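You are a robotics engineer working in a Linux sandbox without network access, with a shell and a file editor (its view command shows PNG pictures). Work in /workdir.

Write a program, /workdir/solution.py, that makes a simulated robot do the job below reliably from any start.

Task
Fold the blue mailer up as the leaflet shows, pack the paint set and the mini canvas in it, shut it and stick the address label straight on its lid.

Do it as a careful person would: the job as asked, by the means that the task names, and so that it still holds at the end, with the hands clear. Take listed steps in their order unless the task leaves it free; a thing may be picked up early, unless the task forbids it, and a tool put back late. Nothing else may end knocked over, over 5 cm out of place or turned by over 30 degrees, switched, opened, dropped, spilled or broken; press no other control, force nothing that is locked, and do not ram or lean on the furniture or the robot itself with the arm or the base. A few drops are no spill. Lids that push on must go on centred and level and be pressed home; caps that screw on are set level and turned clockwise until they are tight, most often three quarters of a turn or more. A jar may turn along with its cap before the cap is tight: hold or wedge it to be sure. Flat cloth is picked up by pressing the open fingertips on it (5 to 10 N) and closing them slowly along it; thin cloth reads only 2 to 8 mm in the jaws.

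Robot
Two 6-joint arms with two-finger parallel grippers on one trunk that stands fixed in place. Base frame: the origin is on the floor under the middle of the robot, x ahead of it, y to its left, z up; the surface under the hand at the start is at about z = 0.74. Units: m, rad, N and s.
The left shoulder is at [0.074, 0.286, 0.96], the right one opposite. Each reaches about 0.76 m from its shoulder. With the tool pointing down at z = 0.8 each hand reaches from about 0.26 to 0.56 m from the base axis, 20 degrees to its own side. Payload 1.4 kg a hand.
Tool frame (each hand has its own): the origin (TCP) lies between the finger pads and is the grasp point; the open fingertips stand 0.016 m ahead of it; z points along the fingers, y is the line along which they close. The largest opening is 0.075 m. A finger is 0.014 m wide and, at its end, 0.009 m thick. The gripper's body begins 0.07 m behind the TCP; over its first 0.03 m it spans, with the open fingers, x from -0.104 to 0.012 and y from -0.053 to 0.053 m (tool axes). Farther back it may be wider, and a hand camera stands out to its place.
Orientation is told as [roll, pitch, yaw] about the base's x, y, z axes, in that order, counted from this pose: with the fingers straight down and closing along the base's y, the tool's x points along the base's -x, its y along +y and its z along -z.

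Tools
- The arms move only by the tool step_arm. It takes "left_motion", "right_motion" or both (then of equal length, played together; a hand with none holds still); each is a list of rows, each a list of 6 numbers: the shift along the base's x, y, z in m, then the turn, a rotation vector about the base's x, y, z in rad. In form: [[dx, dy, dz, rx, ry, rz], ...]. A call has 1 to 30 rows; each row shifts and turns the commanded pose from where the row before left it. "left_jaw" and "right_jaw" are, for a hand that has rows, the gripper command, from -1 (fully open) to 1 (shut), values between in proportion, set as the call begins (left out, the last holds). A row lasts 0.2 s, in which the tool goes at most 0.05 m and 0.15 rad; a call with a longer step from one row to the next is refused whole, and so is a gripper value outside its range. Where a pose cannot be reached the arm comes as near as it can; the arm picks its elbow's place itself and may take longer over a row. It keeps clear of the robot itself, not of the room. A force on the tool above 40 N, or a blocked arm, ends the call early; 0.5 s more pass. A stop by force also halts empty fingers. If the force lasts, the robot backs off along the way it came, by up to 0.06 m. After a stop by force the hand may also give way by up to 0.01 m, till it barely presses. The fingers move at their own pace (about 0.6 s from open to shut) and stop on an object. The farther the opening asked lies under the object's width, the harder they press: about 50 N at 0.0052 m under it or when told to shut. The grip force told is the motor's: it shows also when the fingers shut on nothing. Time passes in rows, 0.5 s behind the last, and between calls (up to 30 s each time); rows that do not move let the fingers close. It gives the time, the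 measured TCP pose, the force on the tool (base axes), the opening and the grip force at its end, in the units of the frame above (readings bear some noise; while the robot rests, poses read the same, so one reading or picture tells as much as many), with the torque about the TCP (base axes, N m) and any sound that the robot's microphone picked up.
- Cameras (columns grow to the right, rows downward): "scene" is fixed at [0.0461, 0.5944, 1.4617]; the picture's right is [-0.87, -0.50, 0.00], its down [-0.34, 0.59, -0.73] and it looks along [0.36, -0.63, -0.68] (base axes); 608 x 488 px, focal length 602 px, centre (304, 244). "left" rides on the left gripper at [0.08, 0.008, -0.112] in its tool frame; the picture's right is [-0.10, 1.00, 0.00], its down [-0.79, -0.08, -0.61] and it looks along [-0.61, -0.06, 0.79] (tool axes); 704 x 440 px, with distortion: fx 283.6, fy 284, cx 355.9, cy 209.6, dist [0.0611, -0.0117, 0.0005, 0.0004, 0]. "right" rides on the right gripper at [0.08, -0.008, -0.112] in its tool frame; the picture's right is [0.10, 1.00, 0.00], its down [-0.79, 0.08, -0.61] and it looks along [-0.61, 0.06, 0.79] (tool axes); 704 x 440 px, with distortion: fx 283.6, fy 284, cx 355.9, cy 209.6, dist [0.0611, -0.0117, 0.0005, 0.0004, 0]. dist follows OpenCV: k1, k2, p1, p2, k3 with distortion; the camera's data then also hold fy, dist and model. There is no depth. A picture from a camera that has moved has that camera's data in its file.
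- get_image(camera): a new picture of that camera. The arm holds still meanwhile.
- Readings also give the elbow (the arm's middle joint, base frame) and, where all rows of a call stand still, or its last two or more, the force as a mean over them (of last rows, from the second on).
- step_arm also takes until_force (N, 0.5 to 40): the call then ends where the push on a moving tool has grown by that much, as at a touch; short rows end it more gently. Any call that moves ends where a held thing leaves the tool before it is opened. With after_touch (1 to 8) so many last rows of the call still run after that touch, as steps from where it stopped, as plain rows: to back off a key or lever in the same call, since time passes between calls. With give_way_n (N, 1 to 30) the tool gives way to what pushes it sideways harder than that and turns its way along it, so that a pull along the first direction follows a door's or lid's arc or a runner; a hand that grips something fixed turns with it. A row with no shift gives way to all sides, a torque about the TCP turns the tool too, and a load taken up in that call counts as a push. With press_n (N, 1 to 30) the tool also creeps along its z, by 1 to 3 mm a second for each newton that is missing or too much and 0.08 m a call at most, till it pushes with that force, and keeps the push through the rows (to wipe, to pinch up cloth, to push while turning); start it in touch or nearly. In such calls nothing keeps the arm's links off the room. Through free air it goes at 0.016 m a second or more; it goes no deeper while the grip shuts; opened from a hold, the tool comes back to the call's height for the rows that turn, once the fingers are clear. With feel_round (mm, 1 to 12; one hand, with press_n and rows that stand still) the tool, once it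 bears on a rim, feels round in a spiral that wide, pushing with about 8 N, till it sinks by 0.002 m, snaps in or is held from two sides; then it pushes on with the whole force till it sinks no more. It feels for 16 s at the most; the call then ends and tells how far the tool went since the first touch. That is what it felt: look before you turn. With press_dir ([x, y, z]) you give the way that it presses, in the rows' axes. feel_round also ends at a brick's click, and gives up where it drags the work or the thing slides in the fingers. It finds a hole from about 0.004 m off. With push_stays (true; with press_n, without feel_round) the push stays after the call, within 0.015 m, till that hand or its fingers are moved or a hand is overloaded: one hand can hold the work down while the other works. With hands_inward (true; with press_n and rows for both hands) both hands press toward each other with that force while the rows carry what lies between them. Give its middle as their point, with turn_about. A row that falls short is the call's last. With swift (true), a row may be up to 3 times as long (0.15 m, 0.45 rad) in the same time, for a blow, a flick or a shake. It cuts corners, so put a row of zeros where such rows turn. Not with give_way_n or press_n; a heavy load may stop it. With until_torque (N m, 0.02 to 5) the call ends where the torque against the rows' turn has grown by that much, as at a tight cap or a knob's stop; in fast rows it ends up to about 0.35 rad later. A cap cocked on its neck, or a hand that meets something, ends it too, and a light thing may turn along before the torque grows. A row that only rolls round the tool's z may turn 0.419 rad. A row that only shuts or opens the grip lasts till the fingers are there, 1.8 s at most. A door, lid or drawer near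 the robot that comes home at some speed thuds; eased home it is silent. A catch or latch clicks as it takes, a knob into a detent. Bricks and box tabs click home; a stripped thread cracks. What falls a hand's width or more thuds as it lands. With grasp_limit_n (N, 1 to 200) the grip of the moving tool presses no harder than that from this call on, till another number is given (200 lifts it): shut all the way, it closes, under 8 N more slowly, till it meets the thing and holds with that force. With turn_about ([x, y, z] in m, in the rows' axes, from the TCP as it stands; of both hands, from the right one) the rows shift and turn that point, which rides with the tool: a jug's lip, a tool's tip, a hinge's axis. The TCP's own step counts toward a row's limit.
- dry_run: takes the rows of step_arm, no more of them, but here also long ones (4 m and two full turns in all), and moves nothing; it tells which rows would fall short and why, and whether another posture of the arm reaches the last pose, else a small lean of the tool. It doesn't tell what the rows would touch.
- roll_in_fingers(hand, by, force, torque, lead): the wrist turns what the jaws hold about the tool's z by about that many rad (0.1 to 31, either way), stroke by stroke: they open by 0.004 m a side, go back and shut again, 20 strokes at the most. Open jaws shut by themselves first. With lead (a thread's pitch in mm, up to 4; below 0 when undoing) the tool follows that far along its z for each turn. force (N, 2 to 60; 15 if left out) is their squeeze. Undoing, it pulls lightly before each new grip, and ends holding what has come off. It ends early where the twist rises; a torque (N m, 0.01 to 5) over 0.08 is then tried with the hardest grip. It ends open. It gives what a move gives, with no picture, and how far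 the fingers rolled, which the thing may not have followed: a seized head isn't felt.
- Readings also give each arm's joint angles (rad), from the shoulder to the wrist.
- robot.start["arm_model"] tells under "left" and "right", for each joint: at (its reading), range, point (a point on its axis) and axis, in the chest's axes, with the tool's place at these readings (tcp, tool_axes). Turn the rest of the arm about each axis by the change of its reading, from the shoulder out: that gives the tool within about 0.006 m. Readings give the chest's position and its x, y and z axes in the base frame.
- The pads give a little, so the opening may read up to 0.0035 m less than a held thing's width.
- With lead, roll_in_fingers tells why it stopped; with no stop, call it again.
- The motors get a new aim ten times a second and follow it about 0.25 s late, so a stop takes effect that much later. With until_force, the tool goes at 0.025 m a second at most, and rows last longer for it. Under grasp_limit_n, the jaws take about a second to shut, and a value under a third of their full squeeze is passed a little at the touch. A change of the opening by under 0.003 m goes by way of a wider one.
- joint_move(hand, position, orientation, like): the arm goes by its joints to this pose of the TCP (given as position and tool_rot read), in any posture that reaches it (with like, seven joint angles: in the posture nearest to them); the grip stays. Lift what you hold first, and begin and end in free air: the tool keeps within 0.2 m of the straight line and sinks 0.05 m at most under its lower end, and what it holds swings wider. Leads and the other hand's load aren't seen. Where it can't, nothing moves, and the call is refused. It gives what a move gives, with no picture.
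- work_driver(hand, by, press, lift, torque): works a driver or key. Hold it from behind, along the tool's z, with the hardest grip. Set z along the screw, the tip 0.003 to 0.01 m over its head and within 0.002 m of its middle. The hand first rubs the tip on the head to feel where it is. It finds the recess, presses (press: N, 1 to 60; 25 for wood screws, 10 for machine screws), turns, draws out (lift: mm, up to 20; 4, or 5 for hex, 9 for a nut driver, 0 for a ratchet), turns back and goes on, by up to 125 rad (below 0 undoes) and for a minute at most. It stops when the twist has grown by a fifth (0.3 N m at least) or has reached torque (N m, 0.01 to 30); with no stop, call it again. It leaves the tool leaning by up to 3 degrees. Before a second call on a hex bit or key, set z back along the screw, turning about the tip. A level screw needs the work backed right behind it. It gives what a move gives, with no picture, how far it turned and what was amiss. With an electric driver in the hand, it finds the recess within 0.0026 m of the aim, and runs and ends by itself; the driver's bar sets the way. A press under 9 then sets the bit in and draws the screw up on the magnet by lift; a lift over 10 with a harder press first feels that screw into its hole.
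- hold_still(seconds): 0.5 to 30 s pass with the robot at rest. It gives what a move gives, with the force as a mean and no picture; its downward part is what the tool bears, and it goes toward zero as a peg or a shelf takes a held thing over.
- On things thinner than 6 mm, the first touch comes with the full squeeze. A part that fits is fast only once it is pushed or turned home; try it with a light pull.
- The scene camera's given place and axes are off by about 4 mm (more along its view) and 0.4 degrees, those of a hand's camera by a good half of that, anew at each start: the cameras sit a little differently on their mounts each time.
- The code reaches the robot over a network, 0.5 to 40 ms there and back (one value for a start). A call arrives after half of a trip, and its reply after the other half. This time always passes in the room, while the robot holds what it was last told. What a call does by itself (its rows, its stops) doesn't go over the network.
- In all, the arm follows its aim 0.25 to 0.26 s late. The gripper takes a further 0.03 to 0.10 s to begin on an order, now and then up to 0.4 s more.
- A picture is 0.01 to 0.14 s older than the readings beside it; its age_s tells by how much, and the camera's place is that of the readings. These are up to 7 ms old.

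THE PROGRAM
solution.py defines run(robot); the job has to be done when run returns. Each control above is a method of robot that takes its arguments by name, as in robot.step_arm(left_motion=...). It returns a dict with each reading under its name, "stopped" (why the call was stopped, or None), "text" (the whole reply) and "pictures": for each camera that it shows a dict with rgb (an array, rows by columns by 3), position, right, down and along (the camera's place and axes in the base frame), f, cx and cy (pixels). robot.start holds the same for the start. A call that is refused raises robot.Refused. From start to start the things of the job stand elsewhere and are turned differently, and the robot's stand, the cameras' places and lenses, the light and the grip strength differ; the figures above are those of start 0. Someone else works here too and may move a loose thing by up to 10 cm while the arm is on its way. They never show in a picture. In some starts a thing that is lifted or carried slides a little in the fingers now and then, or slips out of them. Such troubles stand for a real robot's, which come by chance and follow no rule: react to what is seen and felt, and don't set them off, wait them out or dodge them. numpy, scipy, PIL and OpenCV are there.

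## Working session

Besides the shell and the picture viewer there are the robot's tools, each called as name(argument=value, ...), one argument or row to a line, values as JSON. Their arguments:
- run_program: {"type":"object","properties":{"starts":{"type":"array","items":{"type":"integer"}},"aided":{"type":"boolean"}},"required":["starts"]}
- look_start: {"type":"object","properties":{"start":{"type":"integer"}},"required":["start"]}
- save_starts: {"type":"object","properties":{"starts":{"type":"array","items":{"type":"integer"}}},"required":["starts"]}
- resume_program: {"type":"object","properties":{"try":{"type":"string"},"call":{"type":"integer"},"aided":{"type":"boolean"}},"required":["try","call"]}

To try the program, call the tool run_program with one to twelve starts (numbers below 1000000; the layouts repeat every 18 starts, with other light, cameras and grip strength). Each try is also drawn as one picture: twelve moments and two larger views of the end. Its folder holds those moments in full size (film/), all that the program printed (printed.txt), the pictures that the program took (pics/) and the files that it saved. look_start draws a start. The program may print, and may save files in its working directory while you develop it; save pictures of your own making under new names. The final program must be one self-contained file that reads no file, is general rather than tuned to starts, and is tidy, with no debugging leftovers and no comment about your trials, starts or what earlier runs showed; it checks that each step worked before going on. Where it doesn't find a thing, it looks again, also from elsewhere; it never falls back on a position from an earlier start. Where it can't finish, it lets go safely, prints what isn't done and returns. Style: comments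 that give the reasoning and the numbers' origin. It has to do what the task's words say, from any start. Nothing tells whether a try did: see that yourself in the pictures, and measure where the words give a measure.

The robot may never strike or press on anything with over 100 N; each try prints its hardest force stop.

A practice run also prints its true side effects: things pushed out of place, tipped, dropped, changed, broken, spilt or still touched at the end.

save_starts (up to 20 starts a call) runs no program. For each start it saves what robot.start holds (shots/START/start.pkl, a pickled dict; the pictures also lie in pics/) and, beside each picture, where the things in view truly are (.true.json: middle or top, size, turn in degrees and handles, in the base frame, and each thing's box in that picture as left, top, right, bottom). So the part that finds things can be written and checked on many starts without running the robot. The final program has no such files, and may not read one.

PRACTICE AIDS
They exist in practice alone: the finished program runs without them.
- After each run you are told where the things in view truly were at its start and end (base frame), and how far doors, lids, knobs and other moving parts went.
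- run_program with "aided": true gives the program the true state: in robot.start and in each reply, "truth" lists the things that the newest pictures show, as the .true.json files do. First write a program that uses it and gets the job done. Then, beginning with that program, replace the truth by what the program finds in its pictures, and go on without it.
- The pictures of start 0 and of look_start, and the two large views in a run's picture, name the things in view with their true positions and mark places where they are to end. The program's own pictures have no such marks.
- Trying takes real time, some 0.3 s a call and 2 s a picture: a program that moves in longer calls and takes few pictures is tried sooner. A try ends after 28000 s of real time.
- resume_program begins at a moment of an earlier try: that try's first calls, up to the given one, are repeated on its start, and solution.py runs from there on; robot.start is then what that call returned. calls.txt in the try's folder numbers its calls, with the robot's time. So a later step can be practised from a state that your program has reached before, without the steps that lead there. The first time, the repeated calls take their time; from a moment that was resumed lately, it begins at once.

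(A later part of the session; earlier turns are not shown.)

```bash
cd /workdir; wc -l src/*.py x.py e51.py; cat src/fold.py
```

```text
   213 src/arm.py
   286 src/bench.py
   146 src/blank.py
    46 src/dev.py
   518 src/fold.py
    92 src/hand.py
   184 src/kin.py
   136 src/mailer.py
   249 src/pack.py
   271 src/plan.py
    80 src/see.py
   106 src/survey.py
    92 src/things.py
    76 x.py
    36 e51.py
  2531 total


def straddle(crease, inner, lean, width, flip):
    """The hand with its jaws across a crease: the inner pad's tip at (outward, up), leaning inward by lean degrees."""
    R = rot(-math.radians(lean) * EY)
    return crease @ tool(np.array([inner[0], 0, inner[1]]) + R[:, 0] * width / 2, -R[:, 2], flip * R[:, 0])


def standing(crease, at, lean, width, flip, above=0.0):
    """The same with the inner finger standing on the card; as it leans it rolls onto its tip's far corner."""
    turn, thick = math.radians(lean), 0.0076
    inner = (at - thick * (1 - math.cos(turn)), CARD / 2 + above + thick * max(0, math.sin(turn)))
    return straddle(crease, inner, lean, width, flip)


APPROACH = np.array([pose([0, 0, -d]) for d in (0.008, 0.02, 0.04, 0.06)])
SLANTS = [(0, 0)] + list(itertools.product(range(0, 360, 30), (12, 24, 35)))


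def floor_holds(m, states, spots, slants=SLANTS, facings=range(0, 360, 45), graze=0.0):
    """Ways to hold the mailer down with shut fingertips, clear of the panels in all these states."""
    keys = list(itertools.product(spots, slants, facings))
    return clear_holds(m, states, keys, [m.touching(*spot, m.leaning(*slant, facing), 1) for spot, slant, facing in keys], 0.1, graze)


def wall_holds(m, states, side, places, slants, facings=range(0, 360, 45)):
    """The same on top of a locked side wall."""
    keys = list(itertools.product(places, slants, facings))
    return clear_holds(m, states, keys, [standing_on(m.at("floor", side * 85, v, HEIGHT), m.leaning(*slant, facing))
                                         for v, slant, facing in keys], 0.04)


def rim_holds(m, states, places):
    """The same on the outer edge of either side wall, clear of the lid as it comes down between them."""
    keys = [((side, v), (90 - side * (90 + turn), lean), facing) for side, v, turn, lean, facing
            in itertools.product((1, -1), places, (-35, 0, 35), (15, 28), range(0, 360, 45))]
    return clear_holds(m, states, keys, [with_tip(m.at("floor", side * 89, v, HEIGHT), m.leaning(*slant, facing))
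                                         for (side, v), slant, facing in keys], 0.05, 0.002)


def standing_on(point, axes):
    """The tool pose with the lowest part of the shut fingertips on a point."""
    corners = (FINGER_EDGES[:4] - TIP * EZ) @ axes.T
    weights = np.exp(-corners[:, 2] / 0.001)
    return with_tip(point - np.r_[weights @ corners[:, :2] / weights.sum(), corners[:, 2].min()], axes)


def clear_holds(m, states, keys, poses, approach, graze=0.0):
    poses = np.array(poses)
    above = poses @ pose([0, 0, -approach])
    gap = np.min([state.gap(placed(poses, upper(SHUT_HAND, 0.012))) + graze for state in states]
                 + [m.gap(placed(poses @ pose([0, 0, -d]), SHUT_HAND)) for d in np.linspace(0.3, 1, 3) * approach], 0)
    return [Way([A, T], SHUT_HAND, key, key[1][1] * 1e-4 + max(0, 0.009 - g), presses=True)
            for A, T, key, g in zip(above, poses, keys, gap) if g > 0.005]


class Crease(Step):
    """Folds a flap of the flat blank with one hand.

    One finger holds the card down at the crease, the other takes the flap's cut edge by friction, and the hand
    rocks. Each stroke leaves the flap steeper, until the edge slides up the pad and the jaws shut on the flap.
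    """
    ROCK = 42   # less gains too little a stroke against the card's spring-back

    def __init__(self, flap, length, places, goal=None, upright=85, enough=57):
        self.flap, self.length, self.places, self.goal, self.enough = flap, length / 1000, places, goal, enough
        self.upright = upright
        self.name = f"crease the {flap if isinstance(flap, str) else flap[0]} flap"
        self.end = ("inner", flap[1]) if flap[0] == "top" else flap

    def done(self, m, tries):
        return m.slope(self.end) > (self.upright if self.goal and tries < 2 else self.enough)

    def states(self, m):
        return [m, m.folded({self.flap: 90})]

    def ways(self, m):
        ways = []
        for along, flip in itertools.product(self.places, (1, -1)):
            C = m.crease(self.flap, along)
            poses = [standing(C, -0.01, 0, 0.075, flip, 0.075), standing(C, -0.004, 0, 0.075, flip),
                     standing(C, -0.004, self.ROCK, 0.075, flip), standing(C, -0.004, self.ROCK, 0, flip),
                     standing(C, -0.004, 0, 0, flip)]
            if self.goal:
                poses += [standing(C, -0.048, 47, 0.05, flip), standing(C, -self.length, 0, 0.075, flip)]
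            balls = [placed(T, upper(OPEN_HAND if k < 3 else SHUT_HAND, 0.03)) for k, T in enumerate(poses)]
            if m.gap(np.vstack(balls), [self.flap, self.end]) > 0.006:
                ways.append(Way(poses, OPEN_HAND, (along, flip)))
        self.support = [1000 * apply(m.crease(self.flap, along), [out, 0, 0])[:2]
                        for along in self.places for out in (-0.015, 0.02)]
        return ways

    def run(self, bench, arm, way, *_):
        station, idle = bench.mailer.T, 0
        # On the flat card the outer finger must reach down to the table, 3 mm under the inner one.
        dip = -3.5
        bench.travel(arm, station @ way.poses[0], 0.075)
        while (rest := bench.mailer.slope(self.end)) <= self.enough:
            before = bench.mailer.crease(self.flap, way.how[0])
            self.stroke(bench, arm, *way.how, dip if rest < 8 else 0)
            bench.look(arm)
            if bench.mailer.slope(self.end) < rest + 3:
                idle += 1
                # If the card has slid, the inner finger didn't hold it; if not, the outer one passed over its edge.
                dip += 2.5 if (inv(before) @ bench.mailer.crease(self.flap, way.how[0]))[0, 3] < -0.005 else -2
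            if idle > 2 or np.linalg.norm((bench.mailer.T - station)[:3, 3]) > 0.035:
                raise Trouble("a flap doesn't stay up")
        for _ in range(3 if self.goal else 0):
            self.fold_over(bench, arm, *way.how)
            bench.look(arm)
            if self.done(bench.mailer, 0) or np.linalg.norm((bench.mailer.T - station)[:3, 3]) > 0.035:
                break
        if not self.goal:
            bench.rig.move({arm: shifted(arm.aim, 0.075 * EZ)}, speed=0.15)

    def stroke(self, bench, arm, along, flip, lean):
        rig, rest = bench.rig, bench.mailer.slope(self.end)
        C = Mailer(bench.mailer.T).crease(self.flap, along)

        def aim(lean, width, force=0, above=0.0, at=-0.004, rise=0.0):
            T = standing(C, at, lean, width, flip, above) @ pose([0, 0, -rise])
            return arm.loaded(T, -force * EZ, apply(C, [at - 0.004, 0, CARD / 2]) if lean >= 0 else None)

        def rise(width):
            """A stiff flap's edge may stick on the pad as the jaws close, so the hand rises with it."""
            height = math.sqrt(max(0, self.length ** 2 - width ** 2)) - self.length * math.sin(math.radians(rest))
            return max(0, height) if steep and self.end == self.flap else 0

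        def rock(width, force, rise=0.0):
            rig.move({arm: [aim(lean, width - 0.00012 * lean * (width > 0.01), force, rise=rise)
                            for lean in np.linspace(0, self.ROCK, 6)]}, speed=0.06, again=1)

        # Under 33 degrees, the friction angle of pad and card, the edge can't slide up the pad.
        steep = rest > 34
        width = self.length * math.cos(math.radians(rest)) + 0.004
        wide = min(0.075, width + 0.012)
        at = -0.004 - (wide - width) / 2
        rig.move({arm: aim(lean, wide, 0, 0.008, at)}, speed=0.15, jaws={arm: wide})
        rig.settle(arm)
        rig.move({arm: [aim(lean, wide, 0, -0.002, at), aim(lean, wide, 14, 0, at)]}, speed=0.08)
        for _ in range(6):
            ask, before = min(width, arm.opening) - 0.012, arm.opening
            middle = (width + ask) / 2 if steep else width
            rig.play({arm: [aim(lean, middle, 14 if steep else 16, rise=rise(middle))] * 2}, {arm: ask},
                     again=2, grasp_limit_n=16 if steep else 11)
            width = min(width + 0.004, arm.opening)
            if width < 0.7 * self.length or (arm.opening > before - 0.003 and arm.squeeze > 7):
                break
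        if width < 0.7 * self.length and rest > 15:
            for width in np.linspace(width, 0, 4)[1:]:
                rig.play({arm: [aim(0, max(width, CARD), 10, at=-0.004 if width else -0.002, rise=rise(width))] * 2},
                         {arm: width}, again=2, grasp_limit_n=25)
            high = max(0, rise(0) - 0.004)
            rock(CARD, 10 if high else 14, high)
            rig.move({arm: [aim(20, CARD, 8, rise=high), aim(0, CARD, 2, rise=high)]}, speed=0.1)
            rig.play({arm: [aim(0, 0.075, 0, high + above, -0.0375) for above in (0.002, 0.008, 0.008)]}, {arm: 0.075})
        elif width < 0.7 * self.length:
            rig.move({arm: [aim(0, width, 0, 0.008)] * 3}, jaws={arm: 0.075})
        else:
            rock(width, 19)
            rig.play({arm: [aim(self.ROCK, (arm.opening + 0.075) / 2, 10)] + [aim(self.ROCK, 0.075, 5)] * 2},
                     {arm: 0.075})
            rig.move({arm: [aim(self.ROCK, 0.075, 0, 0.004), aim(self.ROCK / 2, 0.075, 0, 0.006),
                            aim(0, 0.075, 0, 0.008)]}, speed=0.1)

    def fold_over(self, bench, arm, along, flip):
        """The inner finger holds the card down farther in, and the outer one pushes the flap over toward it."""
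        rig, C = bench.rig, bench.mailer.crease(self.flap, along)
        rest = math.radians(bench.mailer.angles[self.flap])
        # The steeper the flap stands already, the farther in the jaws reach, and the longer their lever may be.
        at = -min(self.length + 0.003, 0.07 - self.length * math.cos(rest))
        hinge, lever = np.array([at - 0.0076, CARD / 2]), 0.7 * self.length + 0.75 * max(0, -at - 0.05)
        span = np.ptp(PANELS[self.flap][3] @ np.abs(PANELS[self.flap][2][1::-1]))

        def push(angle):
            """The outer fingertip on the flap; the inner one keeps pressing with 11 N besides."""
            turn = math.radians(angle)
            normal = np.array([-math.sin(turn), math.cos(turn)])
            chord = lever * np.array([math.cos(turn), math.sin(turn)]) - CARD / 2 * normal - hinge
            width = np.linalg.norm(chord) - 0.0076
            T = standing(C, at, math.degrees(math.atan2(chord[1], chord[0])), width, flip)
            down = max(0, -normal[1]) * crease_moment(span, angle) / lever
            force = max(17, 11 + down)
            x, z = hinge + chord * down / force
            rig.move({arm: arm.loaded(T, -force * EZ, apply(C, [x, 0, z]))}, speed=0.08, jaws={arm: width},
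                     again=2, grasp_limit_n=40)

        above = standing(C, at, 0, 0.075, flip, 0.075)
        if arm.aim[2, 3] > above[2, 3] - 0.02:
            rig.move({arm: above}, speed=0.1, jaws={arm: 0.075})
        rig.move({arm: [standing(C, at, 0, 0.075, flip, 0.008), standing(C, at, 0, 0.075, flip, -0.002),
                        arm.loaded(standing(C, at, 0, 0.075, flip), -14 * EZ)]}, speed=0.08, jaws={arm: 0.075})
        for angle in np.arange(self.goal, 90, -12)[::-1]:
            push(angle)
        rig.wait(10)
        debug_look(bench, arm, 'held', at * 1000)
        for angle in (self.goal - 20, 120, 100):
            push(angle)
        rig.move({arm: standing(C, at, 5, 0.075, flip, 0.005)}, speed=0.1, jaws={arm: 0.075})
        rig.move({arm: above}, speed=0.15)


class BackWall(Step):
    """Lifts the lid by its flap, takes hold of the lid itself and pushes the back wall over with it."""
    name = "fold the back wall"
    support = [(0, 0), (0, 49), (0, -30)]
    LIFT = [(0, 90), (20, 68), (40, 46), (60, 24), (80, 0)]                # back wall, tuck flap
    PUSH = np.array([(55, 0), (70, -18), (92, -44), (120, -75), (138, -98), (150, -96), (180, -100)])   # back wall, lid
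    GRIP = 182   # mm on the blank
    FREE, GOAL = 134, 166   # from the first on, pressing straight down will do, and the other hand makes way

    def done(self, m, tries):
        return m.angles["back"] > 62

    def pushed(self, m, angle):
        return m.folded({"back": angle, "lid": np.interp(angle, *self.PUSH.T), "tuck": 0})

    def states(self, m):
        return [m.folded({"back": b, "lid": 0, "tuck": t}) for b, t in self.LIFT] + [
            self.pushed(m, 110), self.pushed(m, self.FREE + 6), m.folded({"back": 76, "lid": -48, "tuck": 15})]

    def holds(self, m):
        # Only a slot is left between the two walls, so the fingers stand with their thin way across it.
        slants = [(math.degrees(math.atan2(v, u)), math.hypot(u, v)) for u in (-20, -10, 0, 10, 20) for v in (0, -4)]
        return floor_holds(m, self.states(m), [("floor", u, v) for u in (-45, -25, 0, 25, 45) for v in (-13, -18)], slants,
                           (0, 180), 0.003)

    def ways(self, m):
        ways = []
        for u, flip, tilt in itertools.product((-25, 25), (1, -1), (0, -20, 20)):
            first = m.grasping("tuck", u, 210, flip, tilt)
            lift = [m.folded({"back": b, "lid": 0, "tuck": t}).grasping("tuck", u, 210, flip, tilt) for b, t in self.LIFT]
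            push = [self.on_lid(m, b, u, flip, tilt) for b in (55, 110, 140, self.GOAL)]
            last = self.released(m, u, flip, tilt)
            poses = [shifted(first, -0.06 * first[:3, 2]), first] + lift + push + [shifted(last, -0.09 * last[:3, 2])]
            if self.pushed(m, 110).gap(placed(push[1], AJAR_HAND), ["lid", "tuck"]) > 0.004:
                ways.append(Way(poses, AJAR_HAND, (u, flip, tilt), abs(tilt) * 1e-4, shared=slice(-2)))
        return ways

    def released(self, m, u, flip, tilt):
        return m.folded({"back": 93, "lid": -50}).grasping("lid", u, self.GRIP, flip, tilt)

    def on_lid(self, m, angle, u, flip, tilt):
        return self.pushed(m, angle).grasping("lid", u, self.GRIP, flip, tilt)

    def run(self, bench, arm, way, holder, hold):
        rig, m = bench.rig, bench.mailer
        u, *how = way.how
        wall, depth = 0.0592, self.GRIP / 1000 - 0.1082

        def on_flap(back, tuck):
            return m.folded({"back": back, "lid": 0, "tuck": tuck}).grasping("tuck", u, 210, *how)

        def tips():
            return apply(inv(m.crease("back")), tip_of(arm.now()))[[0, 2]]

        def wall_angle():
            bend = math.acos(np.clip((tips() @ tips() - wall ** 2 - depth ** 2) / (2 * wall * depth), -1, 1))
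            return math.degrees(math.atan2(*tips()[::-1]) + math.atan2(depth * math.sin(bend), wall + depth * math.cos(bend)))

        def sunk(angle):
            """The wall's angle by the fingertips' height alone; the lid gives by 6 degrees between the pads."""
            slope = math.radians(self.pushed(m, angle).slope("lid") - 6)
            return 180 - math.degrees(math.asin(np.clip((tips()[1] - depth * math.sin(slope)) / wall, 0, 1)))

        def aim(angle, straight_down=False):
            """With the load that the two creases put on the hand, and a push that keeps the floor from tipping."""
            now = self.pushed(m, angle)
            twist = crease_moment(0.157, -now.angles["lid"])
            normal = now.way("back", 0, 0, 1)
            push = 0.65 * (crease_moment(0.17, angle) + twist) / wall
            push = push * EZ / normal[2] if straight_down else push * normal - 4 * now.way("back", 0, 1, 0)
            return arm.loaded(self.on_lid(m, angle, u, *how), push, now.at("lid", u, 108.2), 0.7 * twist * now.way("lid", -1, 0, 0))

        bench.press(holder, hold, 21)
        bench.travel(arm, m.T @ way.poses[0], 0.04)
        rig.move({arm: m.T @ way.poses[1]}, speed=0.1)
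        rig.grip({arm: 0}, grasp_limit_n=200)
        rig.move({arm: [on_flap(*key) for key in self.LIFT]}, speed=0.1)
        debug_look(bench, arm, "lift")
        # The grip is changed where wall and lid stay by themselves; under load the lid's crease would give way.
        rig.move({arm: [on_flap(68, 5), on_flap(55, 10)]}, speed=0.1)
        rig.grip({arm: 0.02})
        rig.move({arm: self.on_lid(m, 55, u, *how)}, speed=0.06)
        rig.grip({arm: 0})
        debug_look(bench, arm, "regrip")
        angle = 122
        rig.move({arm: [aim(a) for a in (70, 85, 100, 112, angle)]}, speed=0.06)
        for _ in range(4):
            if wall_angle() < self.FREE - 2:
                angle = min(angle + 0.9 * (self.FREE - wall_angle()), 145)
                rig.move({arm: [aim(angle)] * 2}, speed=0.06)
        rig.move({arm: aim(self.FREE + 2, straight_down=True)}, speed=0.06)
        debug_look(bench, arm, "free", angle, wall_angle(), sunk(self.FREE + 2))
        bench.let_go(holder)
        bench.mailer = self.pushed(m, self.FREE + 4)
        bench.park(holder)
        angle = self.GOAL - 6
        rig.move({arm: [aim(a, straight_down=True) for a in np.linspace(self.FREE + 8, angle, 3)]}, speed=0.06)
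        for _ in range(4):
            if sunk(angle) < self.GOAL - 2 and arm.force[2] < 28:
                angle = min(angle + self.GOAL - sunk(angle), angle + 8, 180)
                rig.move({arm: [aim(angle, straight_down=True)] * 2}, speed=0.06)
        rig.wait(10)
        debug_look(bench, arm, "back", angle, wall_angle(), sunk(angle))
        rig.move({arm: [self.on_lid(m, angle, u, *how) for angle in (150, 130, 110)] + [self.released(m, u, *how)]}, speed=0.08)
        rig.grip({arm: 0.02})
        rig.move({arm: shifted(arm.aim, -0.09 * arm.aim[:3, 2])}, speed=0.15)
        bench.mailer = m.folded({"back": 90, "lid": -55, "tuck": 30})
        bench.look(arm)


def side_holds(m, states, side, firm=False):
    """Holds at the far end from the side that is being worked on. Only those on the floor keep it from tipping."""
    far = lambda turn: 90 + side * (90 + turn)
    slants = [(0, 0)] + [(far(turn), lean) for turn in (-50, 0, 50) for lean in (14, 26)]
    if m.angles["outer", -side] < 8 and not firm:
        return floor_holds(m, states, [(("outer", -side), -side * 118, 0)], slants)
    if m.locked(-side) and not firm:
        return wall_holds(m, states, -side, (-15, 15), slants)
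    return floor_holds(m, states, [("floor", -side * u, v) for u in (28, 43) for v in (-20, -5, 15)],
                       [(far(turn), lean) for turn in (-20, 0, 20, 40) for lean in (18, 27)],
                       [far(turn) for turn in range(-60, 61, 20)])


class Ear(Step):
    """Pinches an ear from above and turns it round its upright crease, so that its wall bears no load."""
    OUT, UP, GOAL, LET_GO = 31, 29, 136, 103   # mm from the ear's crease and from its wall's; degrees

    def __init__(self, wall, side):
        self.wall, self.ear, self.side, self.name = wall, (wall + " ear", side), side, f"turn a {wall} ear in"
        self.upward, self.opposite = (EY, "front ear") if wall == "back" else (-EY, "back ear")

    def done(self, m, tries):
        return m.angles[self.ear] > 62

    def pinching(self, m, angle, flip, tilt):
        # An ear that is turned in would strike the floor if its wall leaned inward.
        F = m.folded({self.ear: angle, self.wall: min(m.angles[self.wall], max(89, 120 - angle))}).frame(self.ear)
        tip = apply(F, (self.side * (85 + self.OUT) * EX + (49 + self.UP) * self.upward + 1.5 * EZ) / 1000)
        lean = math.radians(tilt)
        return tool(tip, -F[:3, :3] @ (math.cos(lean) * self.upward + math.sin(lean) * self.side * EX), flip * F[:3, 2])

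    def holds(self, m):
        return side_holds(m, [m], self.side)

    def ways(self, m):
        ways, rest = [], m.angles[self.ear]
        for ahead, flip, tilt in itertools.product((0, 20, 40), (1, -1), (0, -7, -14, 8, 18)):
            # The open jaws may start ahead of the ear, which saves the wrist some of its turn.
            first, width = rest + ahead, 0.022 + 0.07 * math.tan(math.radians(ahead))
            poses = np.array([self.pinching(m, angle, flip, tilt) for angle in np.linspace(first, self.GOAL, 17)])
            last = self.pinching(m, self.LET_GO, flip, tilt)
            gap = min(m.gap(placed(poses[0] @ np.r_[[np.eye(4)], APPROACH], hand_shape(min(width, 0.075))), [self.ear]).min(),
                      m.gap(placed(poses, SHUT_HAND), [self.ear, (self.opposite, self.side)]).min() + 0.004)
            if gap > 0.003 and width < 0.085:
                poses = [poses[0] @ pose([0, 0, -0.05]), *poses[::4], last @ pose([0, 0, -0.05])]
                ways.append(Way(poses, AJAR_HAND, (first, width, flip, tilt),
                                max(0, 0.008 - gap) + 1e-4 * abs(tilt) + 5e-5 * ahead))
        return ways

    def run(self, bench, arm, way, holder, hold):
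        rig, m = bench.rig, bench.mailer
        first, width, *how = way.how
        bench.press(holder, hold, 14)
        bench.travel(arm, m.T @ way.poses[0], width)
        rig.move({arm: m.T @ way.poses[1]}, speed=0.1)
        rig.grip({arm: 0}, grasp_limit_n=200)
        if not 0.001 < arm.opening < 0.006:
            raise Trouble("the jaws missed the ear")
        twist = crease_moment(0.054, self.GOAL) * m.crease(self.ear)[:3, 1]
        rig.move({arm: [self.pinching(m, angle, *how) for angle in np.linspace(first, self.GOAL - 15, 6)]
                  + [arm.loaded(self.pinching(m, self.GOAL, *how), np.zeros(3), torque=-twist)]}, speed=0.08)
        rig.wait(8)
        debug_look(bench, arm, 'ear')
        rig.move({arm: [self.pinching(m, angle, *how) for angle in np.linspace(self.GOAL, self.LET_GO, 4)]}, speed=0.08)
        rig.grip({arm: 0.014})
        rig.move({arm: m.T @ way.poses[-1]}, speed=0.15)
        bench.let_go(holder)
        bench.look(arm)


def with_side(m, side, outer, slope):
    """The mailer with an outer wall at one angle and the inner wall at another slope."""
    # The two creases beside the narrow strip on top share the bend.
    top = (slope - outer) / 2
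    return m.folded({("outer", side): outer, ("top", side): top, ("inner", side): slope - outer - top})


class RollOver(Step):
    """The fingertips raise an outer wall; then one tips the inner wall over, and the jaws shut on both walls."""
    name = "roll a side wall over"
    # Outer wall, slope of the inner wall, the wrist's lean outward, and how far down the inner wall its finger is.
    CLOSE = [(60, 152, 45, 40), (80, 165, 40, 40), (90, 185, 28, 36), (90, 202, 22, 24), (90, 217, 16, 15)]
    WIPE = [(90, 235, 10, 14), (90, 245, 4, 14)]
    HOME = [(90, 258, 0, 26), (90, 270, 0, 40)]

    def __init__(self, side):
        self.side, self.outer, self.inner = side, ("outer", side), ("inner", side)

    def done(self, m, tries):
        return m.locked(self.side)

    def raised(self, m):
        return m if m.angles[self.outer] > 25 else m.folded({self.outer: 42})

    def states(self, m):
        return [m, m.folded({self.outer: 86}), with_side(m, self.side, 90, 180)]

    def holds(self, m):
        return side_holds(m, self.states(m), self.side, firm=m.angles[self.outer] <= 25)

    def axes(self, m, flip, tilt, lean):
        """Out from the wall, up along the fingers, and the tool's axes."""
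        out, _, up = (m.crease(self.outer)[:3, :3] @ rot(math.radians(lean) * EY)).T
        return out, up, tool(0 * EZ, -rot(math.radians(tilt) * out) @ up, flip * out)[:3, :3]

    def lifts(self, m, v, flip, tilt):
        """Two strokes with shut fingers: the first drags the fold off the table, the second gets under it."""
        s, (out, _, axes) = self.side, self.axes(m, flip, tilt, 45)

        def at(outer, panel, u, deeper):
            now = m.folded({self.outer: outer})
            return with_tip(now.at(panel, s * u, v, 0) + 0.0072 * out - deeper * now.way(self.outer, s, 0, 0), axes)

        drag = [at(outer, self.inner, 163, deeper) for outer, deeper in
                ((0, -0.015), (0, 0.007), (15, 0.007), (30, 0.005), (45, 0.003), (45, -0.004), (25, -0.018))]
        push = [at(outer, self.outer, u, 0) for outer, u in ((11, 168), (17, 136), (35, 136), (55, 136), (72, 136), (86, 136))]
        return drag, push, [at(50, self.outer, 140, 0), at(30, self.outer, 180, 0)]

    def jaws(self, m, v, flip, tilt, outer, slope, lean, reach, width=None):
        """The hand's pose and opening with one finger so far down the inner wall and the other at the outer wall."""
        s, (out, up, axes) = self.side, self.axes(m, flip, tilt, lean)
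        m = with_side(m, s, outer, slope)
        face = m.way(self.inner, 0, 0, -1)
        tip = m.at(self.inner, s * (154.1 + reach), v, 0) + 0.0076 * max(0, out @ face) * face
        if width is None:
            wall = np.array([m.at(self.outer, s * u, v, 0) - tip for u in np.linspace(100, 148.8, 25)])
            width = (wall @ out)[wall @ up >= min(0, (wall @ up).max())].max()
        return with_tip(tip + out * width / 2, axes), width

    def stroke(self, m, *how):
        outer, slope = m.angles[self.outer], m.slope(self.inner)
        width = self.jaws(m, *how, outer + 8, 135, 45, 40)[1] + 0.005
        keys = [(outer, min(slope, 135) - 22, 45, 40, width), (outer + 8, 135, 45, 40, width)]
        return [self.jaws(m, *how, *key) for key in keys + [key for key in self.CLOSE if key[0] > outer + 8]]

    def ways(self, m):
        ways = []
        own = [(part, self.side) for part in ("outer", "top", "inner", "front ear", "back ear")]
        for how in itertools.product((-26, -16, -8, 8, 16, 26), (1, -1), (0, -7, 7, -16, 16, -25, 25)):
            stroke = self.stroke(self.raised(m), *how) + [self.jaws(m, *how, *key) for key in self.WIPE[1:] + self.HOME[1:]]
            poses = [T for T, _ in stroke]
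            gap = min(m.gap(placed(T, hand_shape(width)), own) for T, width in stroke)
            if self.raised(m) is not m:
                drag, push, _ = self.lifts(m, *how)
                poses = [drag[0], drag[4], push[-1]] + poses
                gap = min(gap, placed(drag[0], upper(SHUT_HAND, 0.03))[:, 2].min() - 0.004)
            if gap > 0.003:
                poses = [poses[0] @ pose([0, 0, -0.03])] + poses + [poses[-1] @ pose([0, 0, -0.06])]
                ways.append(Way(poses, hand_shape(0.045), how, max(0, 0.008 - gap) + 1e-4 * abs(how[2]), shared=slice(-4)))
        return ways

    def run(self, bench, arm, way, holder, hold):
        rig, m = bench.rig, bench.mailer
        bench.press(holder, hold, 20)
        if self.raised(m) is not m:
            drag, push, back = self.lifts(m, *way.how)
            bench.travel(arm, m.T @ way.poses[0], 0)
            rig.move({arm: drag[:5]}, speed=0.05)
            debug_look(bench, arm, 'drag')
            rig.move({arm: drag[5:] + push}, speed=0.07)
            rig.wait(5)
            debug_look(bench, arm, 'push')
            rig.move({arm: back}, speed=0.1)
            bench.look(arm)
            m = bench.mailer
            if self.raised(m) is not m:
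                raise Trouble("a side wall doesn't stay up")
        stroke = self.stroke(m, *way.how)
        bench.travel(arm, stroke[0][0] @ pose([0, 0, -0.03]), stroke[0][1])
        for T, width in stroke[:-1]:
            rig.move({arm: T}, speed=0.08, jaws={arm: width}, grasp_limit_n=50)
        bench.let_go(holder)
        bench.mailer = with_side(m, self.side, 90, 200)
        bench.park(holder)
        rig.move({arm: stroke[-1][0]}, speed=0.08, jaws={arm: stroke[-1][1]})
        self.lock(bench, arm, way.how)

    def lock(self, bench, arm, how):
        rig, clicks, m = bench.rig, bench.rig.clicks, bench.mailer
        debug_look(bench, arm, 'over')
        T, width = self.jaws(m, *how, *self.WIPE[0])
        rig.move({arm: T}, speed=0.03, jaws={arm: width})
        rig.move({arm: self.jaws(m, *how, *self.WIPE[1], width)[0]}, speed=0.03)
        rig.wait(6)
        debug_look(bench, arm, 'wipe', round(width * 1000, 1))
        rig.move({arm: self.jaws(m, *how, 90, 258, 0, 26, width)[0]}, speed=0.04)
        debug_look(bench, arm, 'ride')
        for start, end in ((28, 36), (32, 42)):
            rig.play({arm: [self.jaws(m, *how, 90, 270, 0, start)[0]] * 4}, {arm: 0}, grasp_limit_n=40)
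            debug_look(bench, arm, 'clamp')
            rig.play({arm: [arm.aim] * 2 + [self.jaws(m, *how, 90, 270, 0, d)[0] for d in np.linspace(start, end, 10)]},
                     {arm: 0.004}, grasp_limit_n=10)
            debug_look(bench, arm, 'drag')
            if rig.clicks > clicks:
                break
        rig.grip({arm: 0.022})
        debug_look(bench, arm, 'open')
        rig.move({arm: shifted(arm.aim, 0.07 * EZ)}, speed=0.1)
        debug_look(bench, arm, 'up')
        top = standing_on(m.at("floor", self.side * 84, how[0], HEIGHT), arm.aim[:3, :3])
        rig.move({arm: shifted(top, 0.015 * EZ)}, jaws={arm: 0})
        rig.move({arm: [shifted(top, -0.002 * EZ), arm.loaded(top, -12 * EZ)]}, speed=0.04)
        rig.wait(6)
        debug_look(bench, arm, 'pressed')
        rig.move({arm: [top, shifted(top, 0.04 * EZ)]}, speed=0.1)
        bench.look(arm)
```

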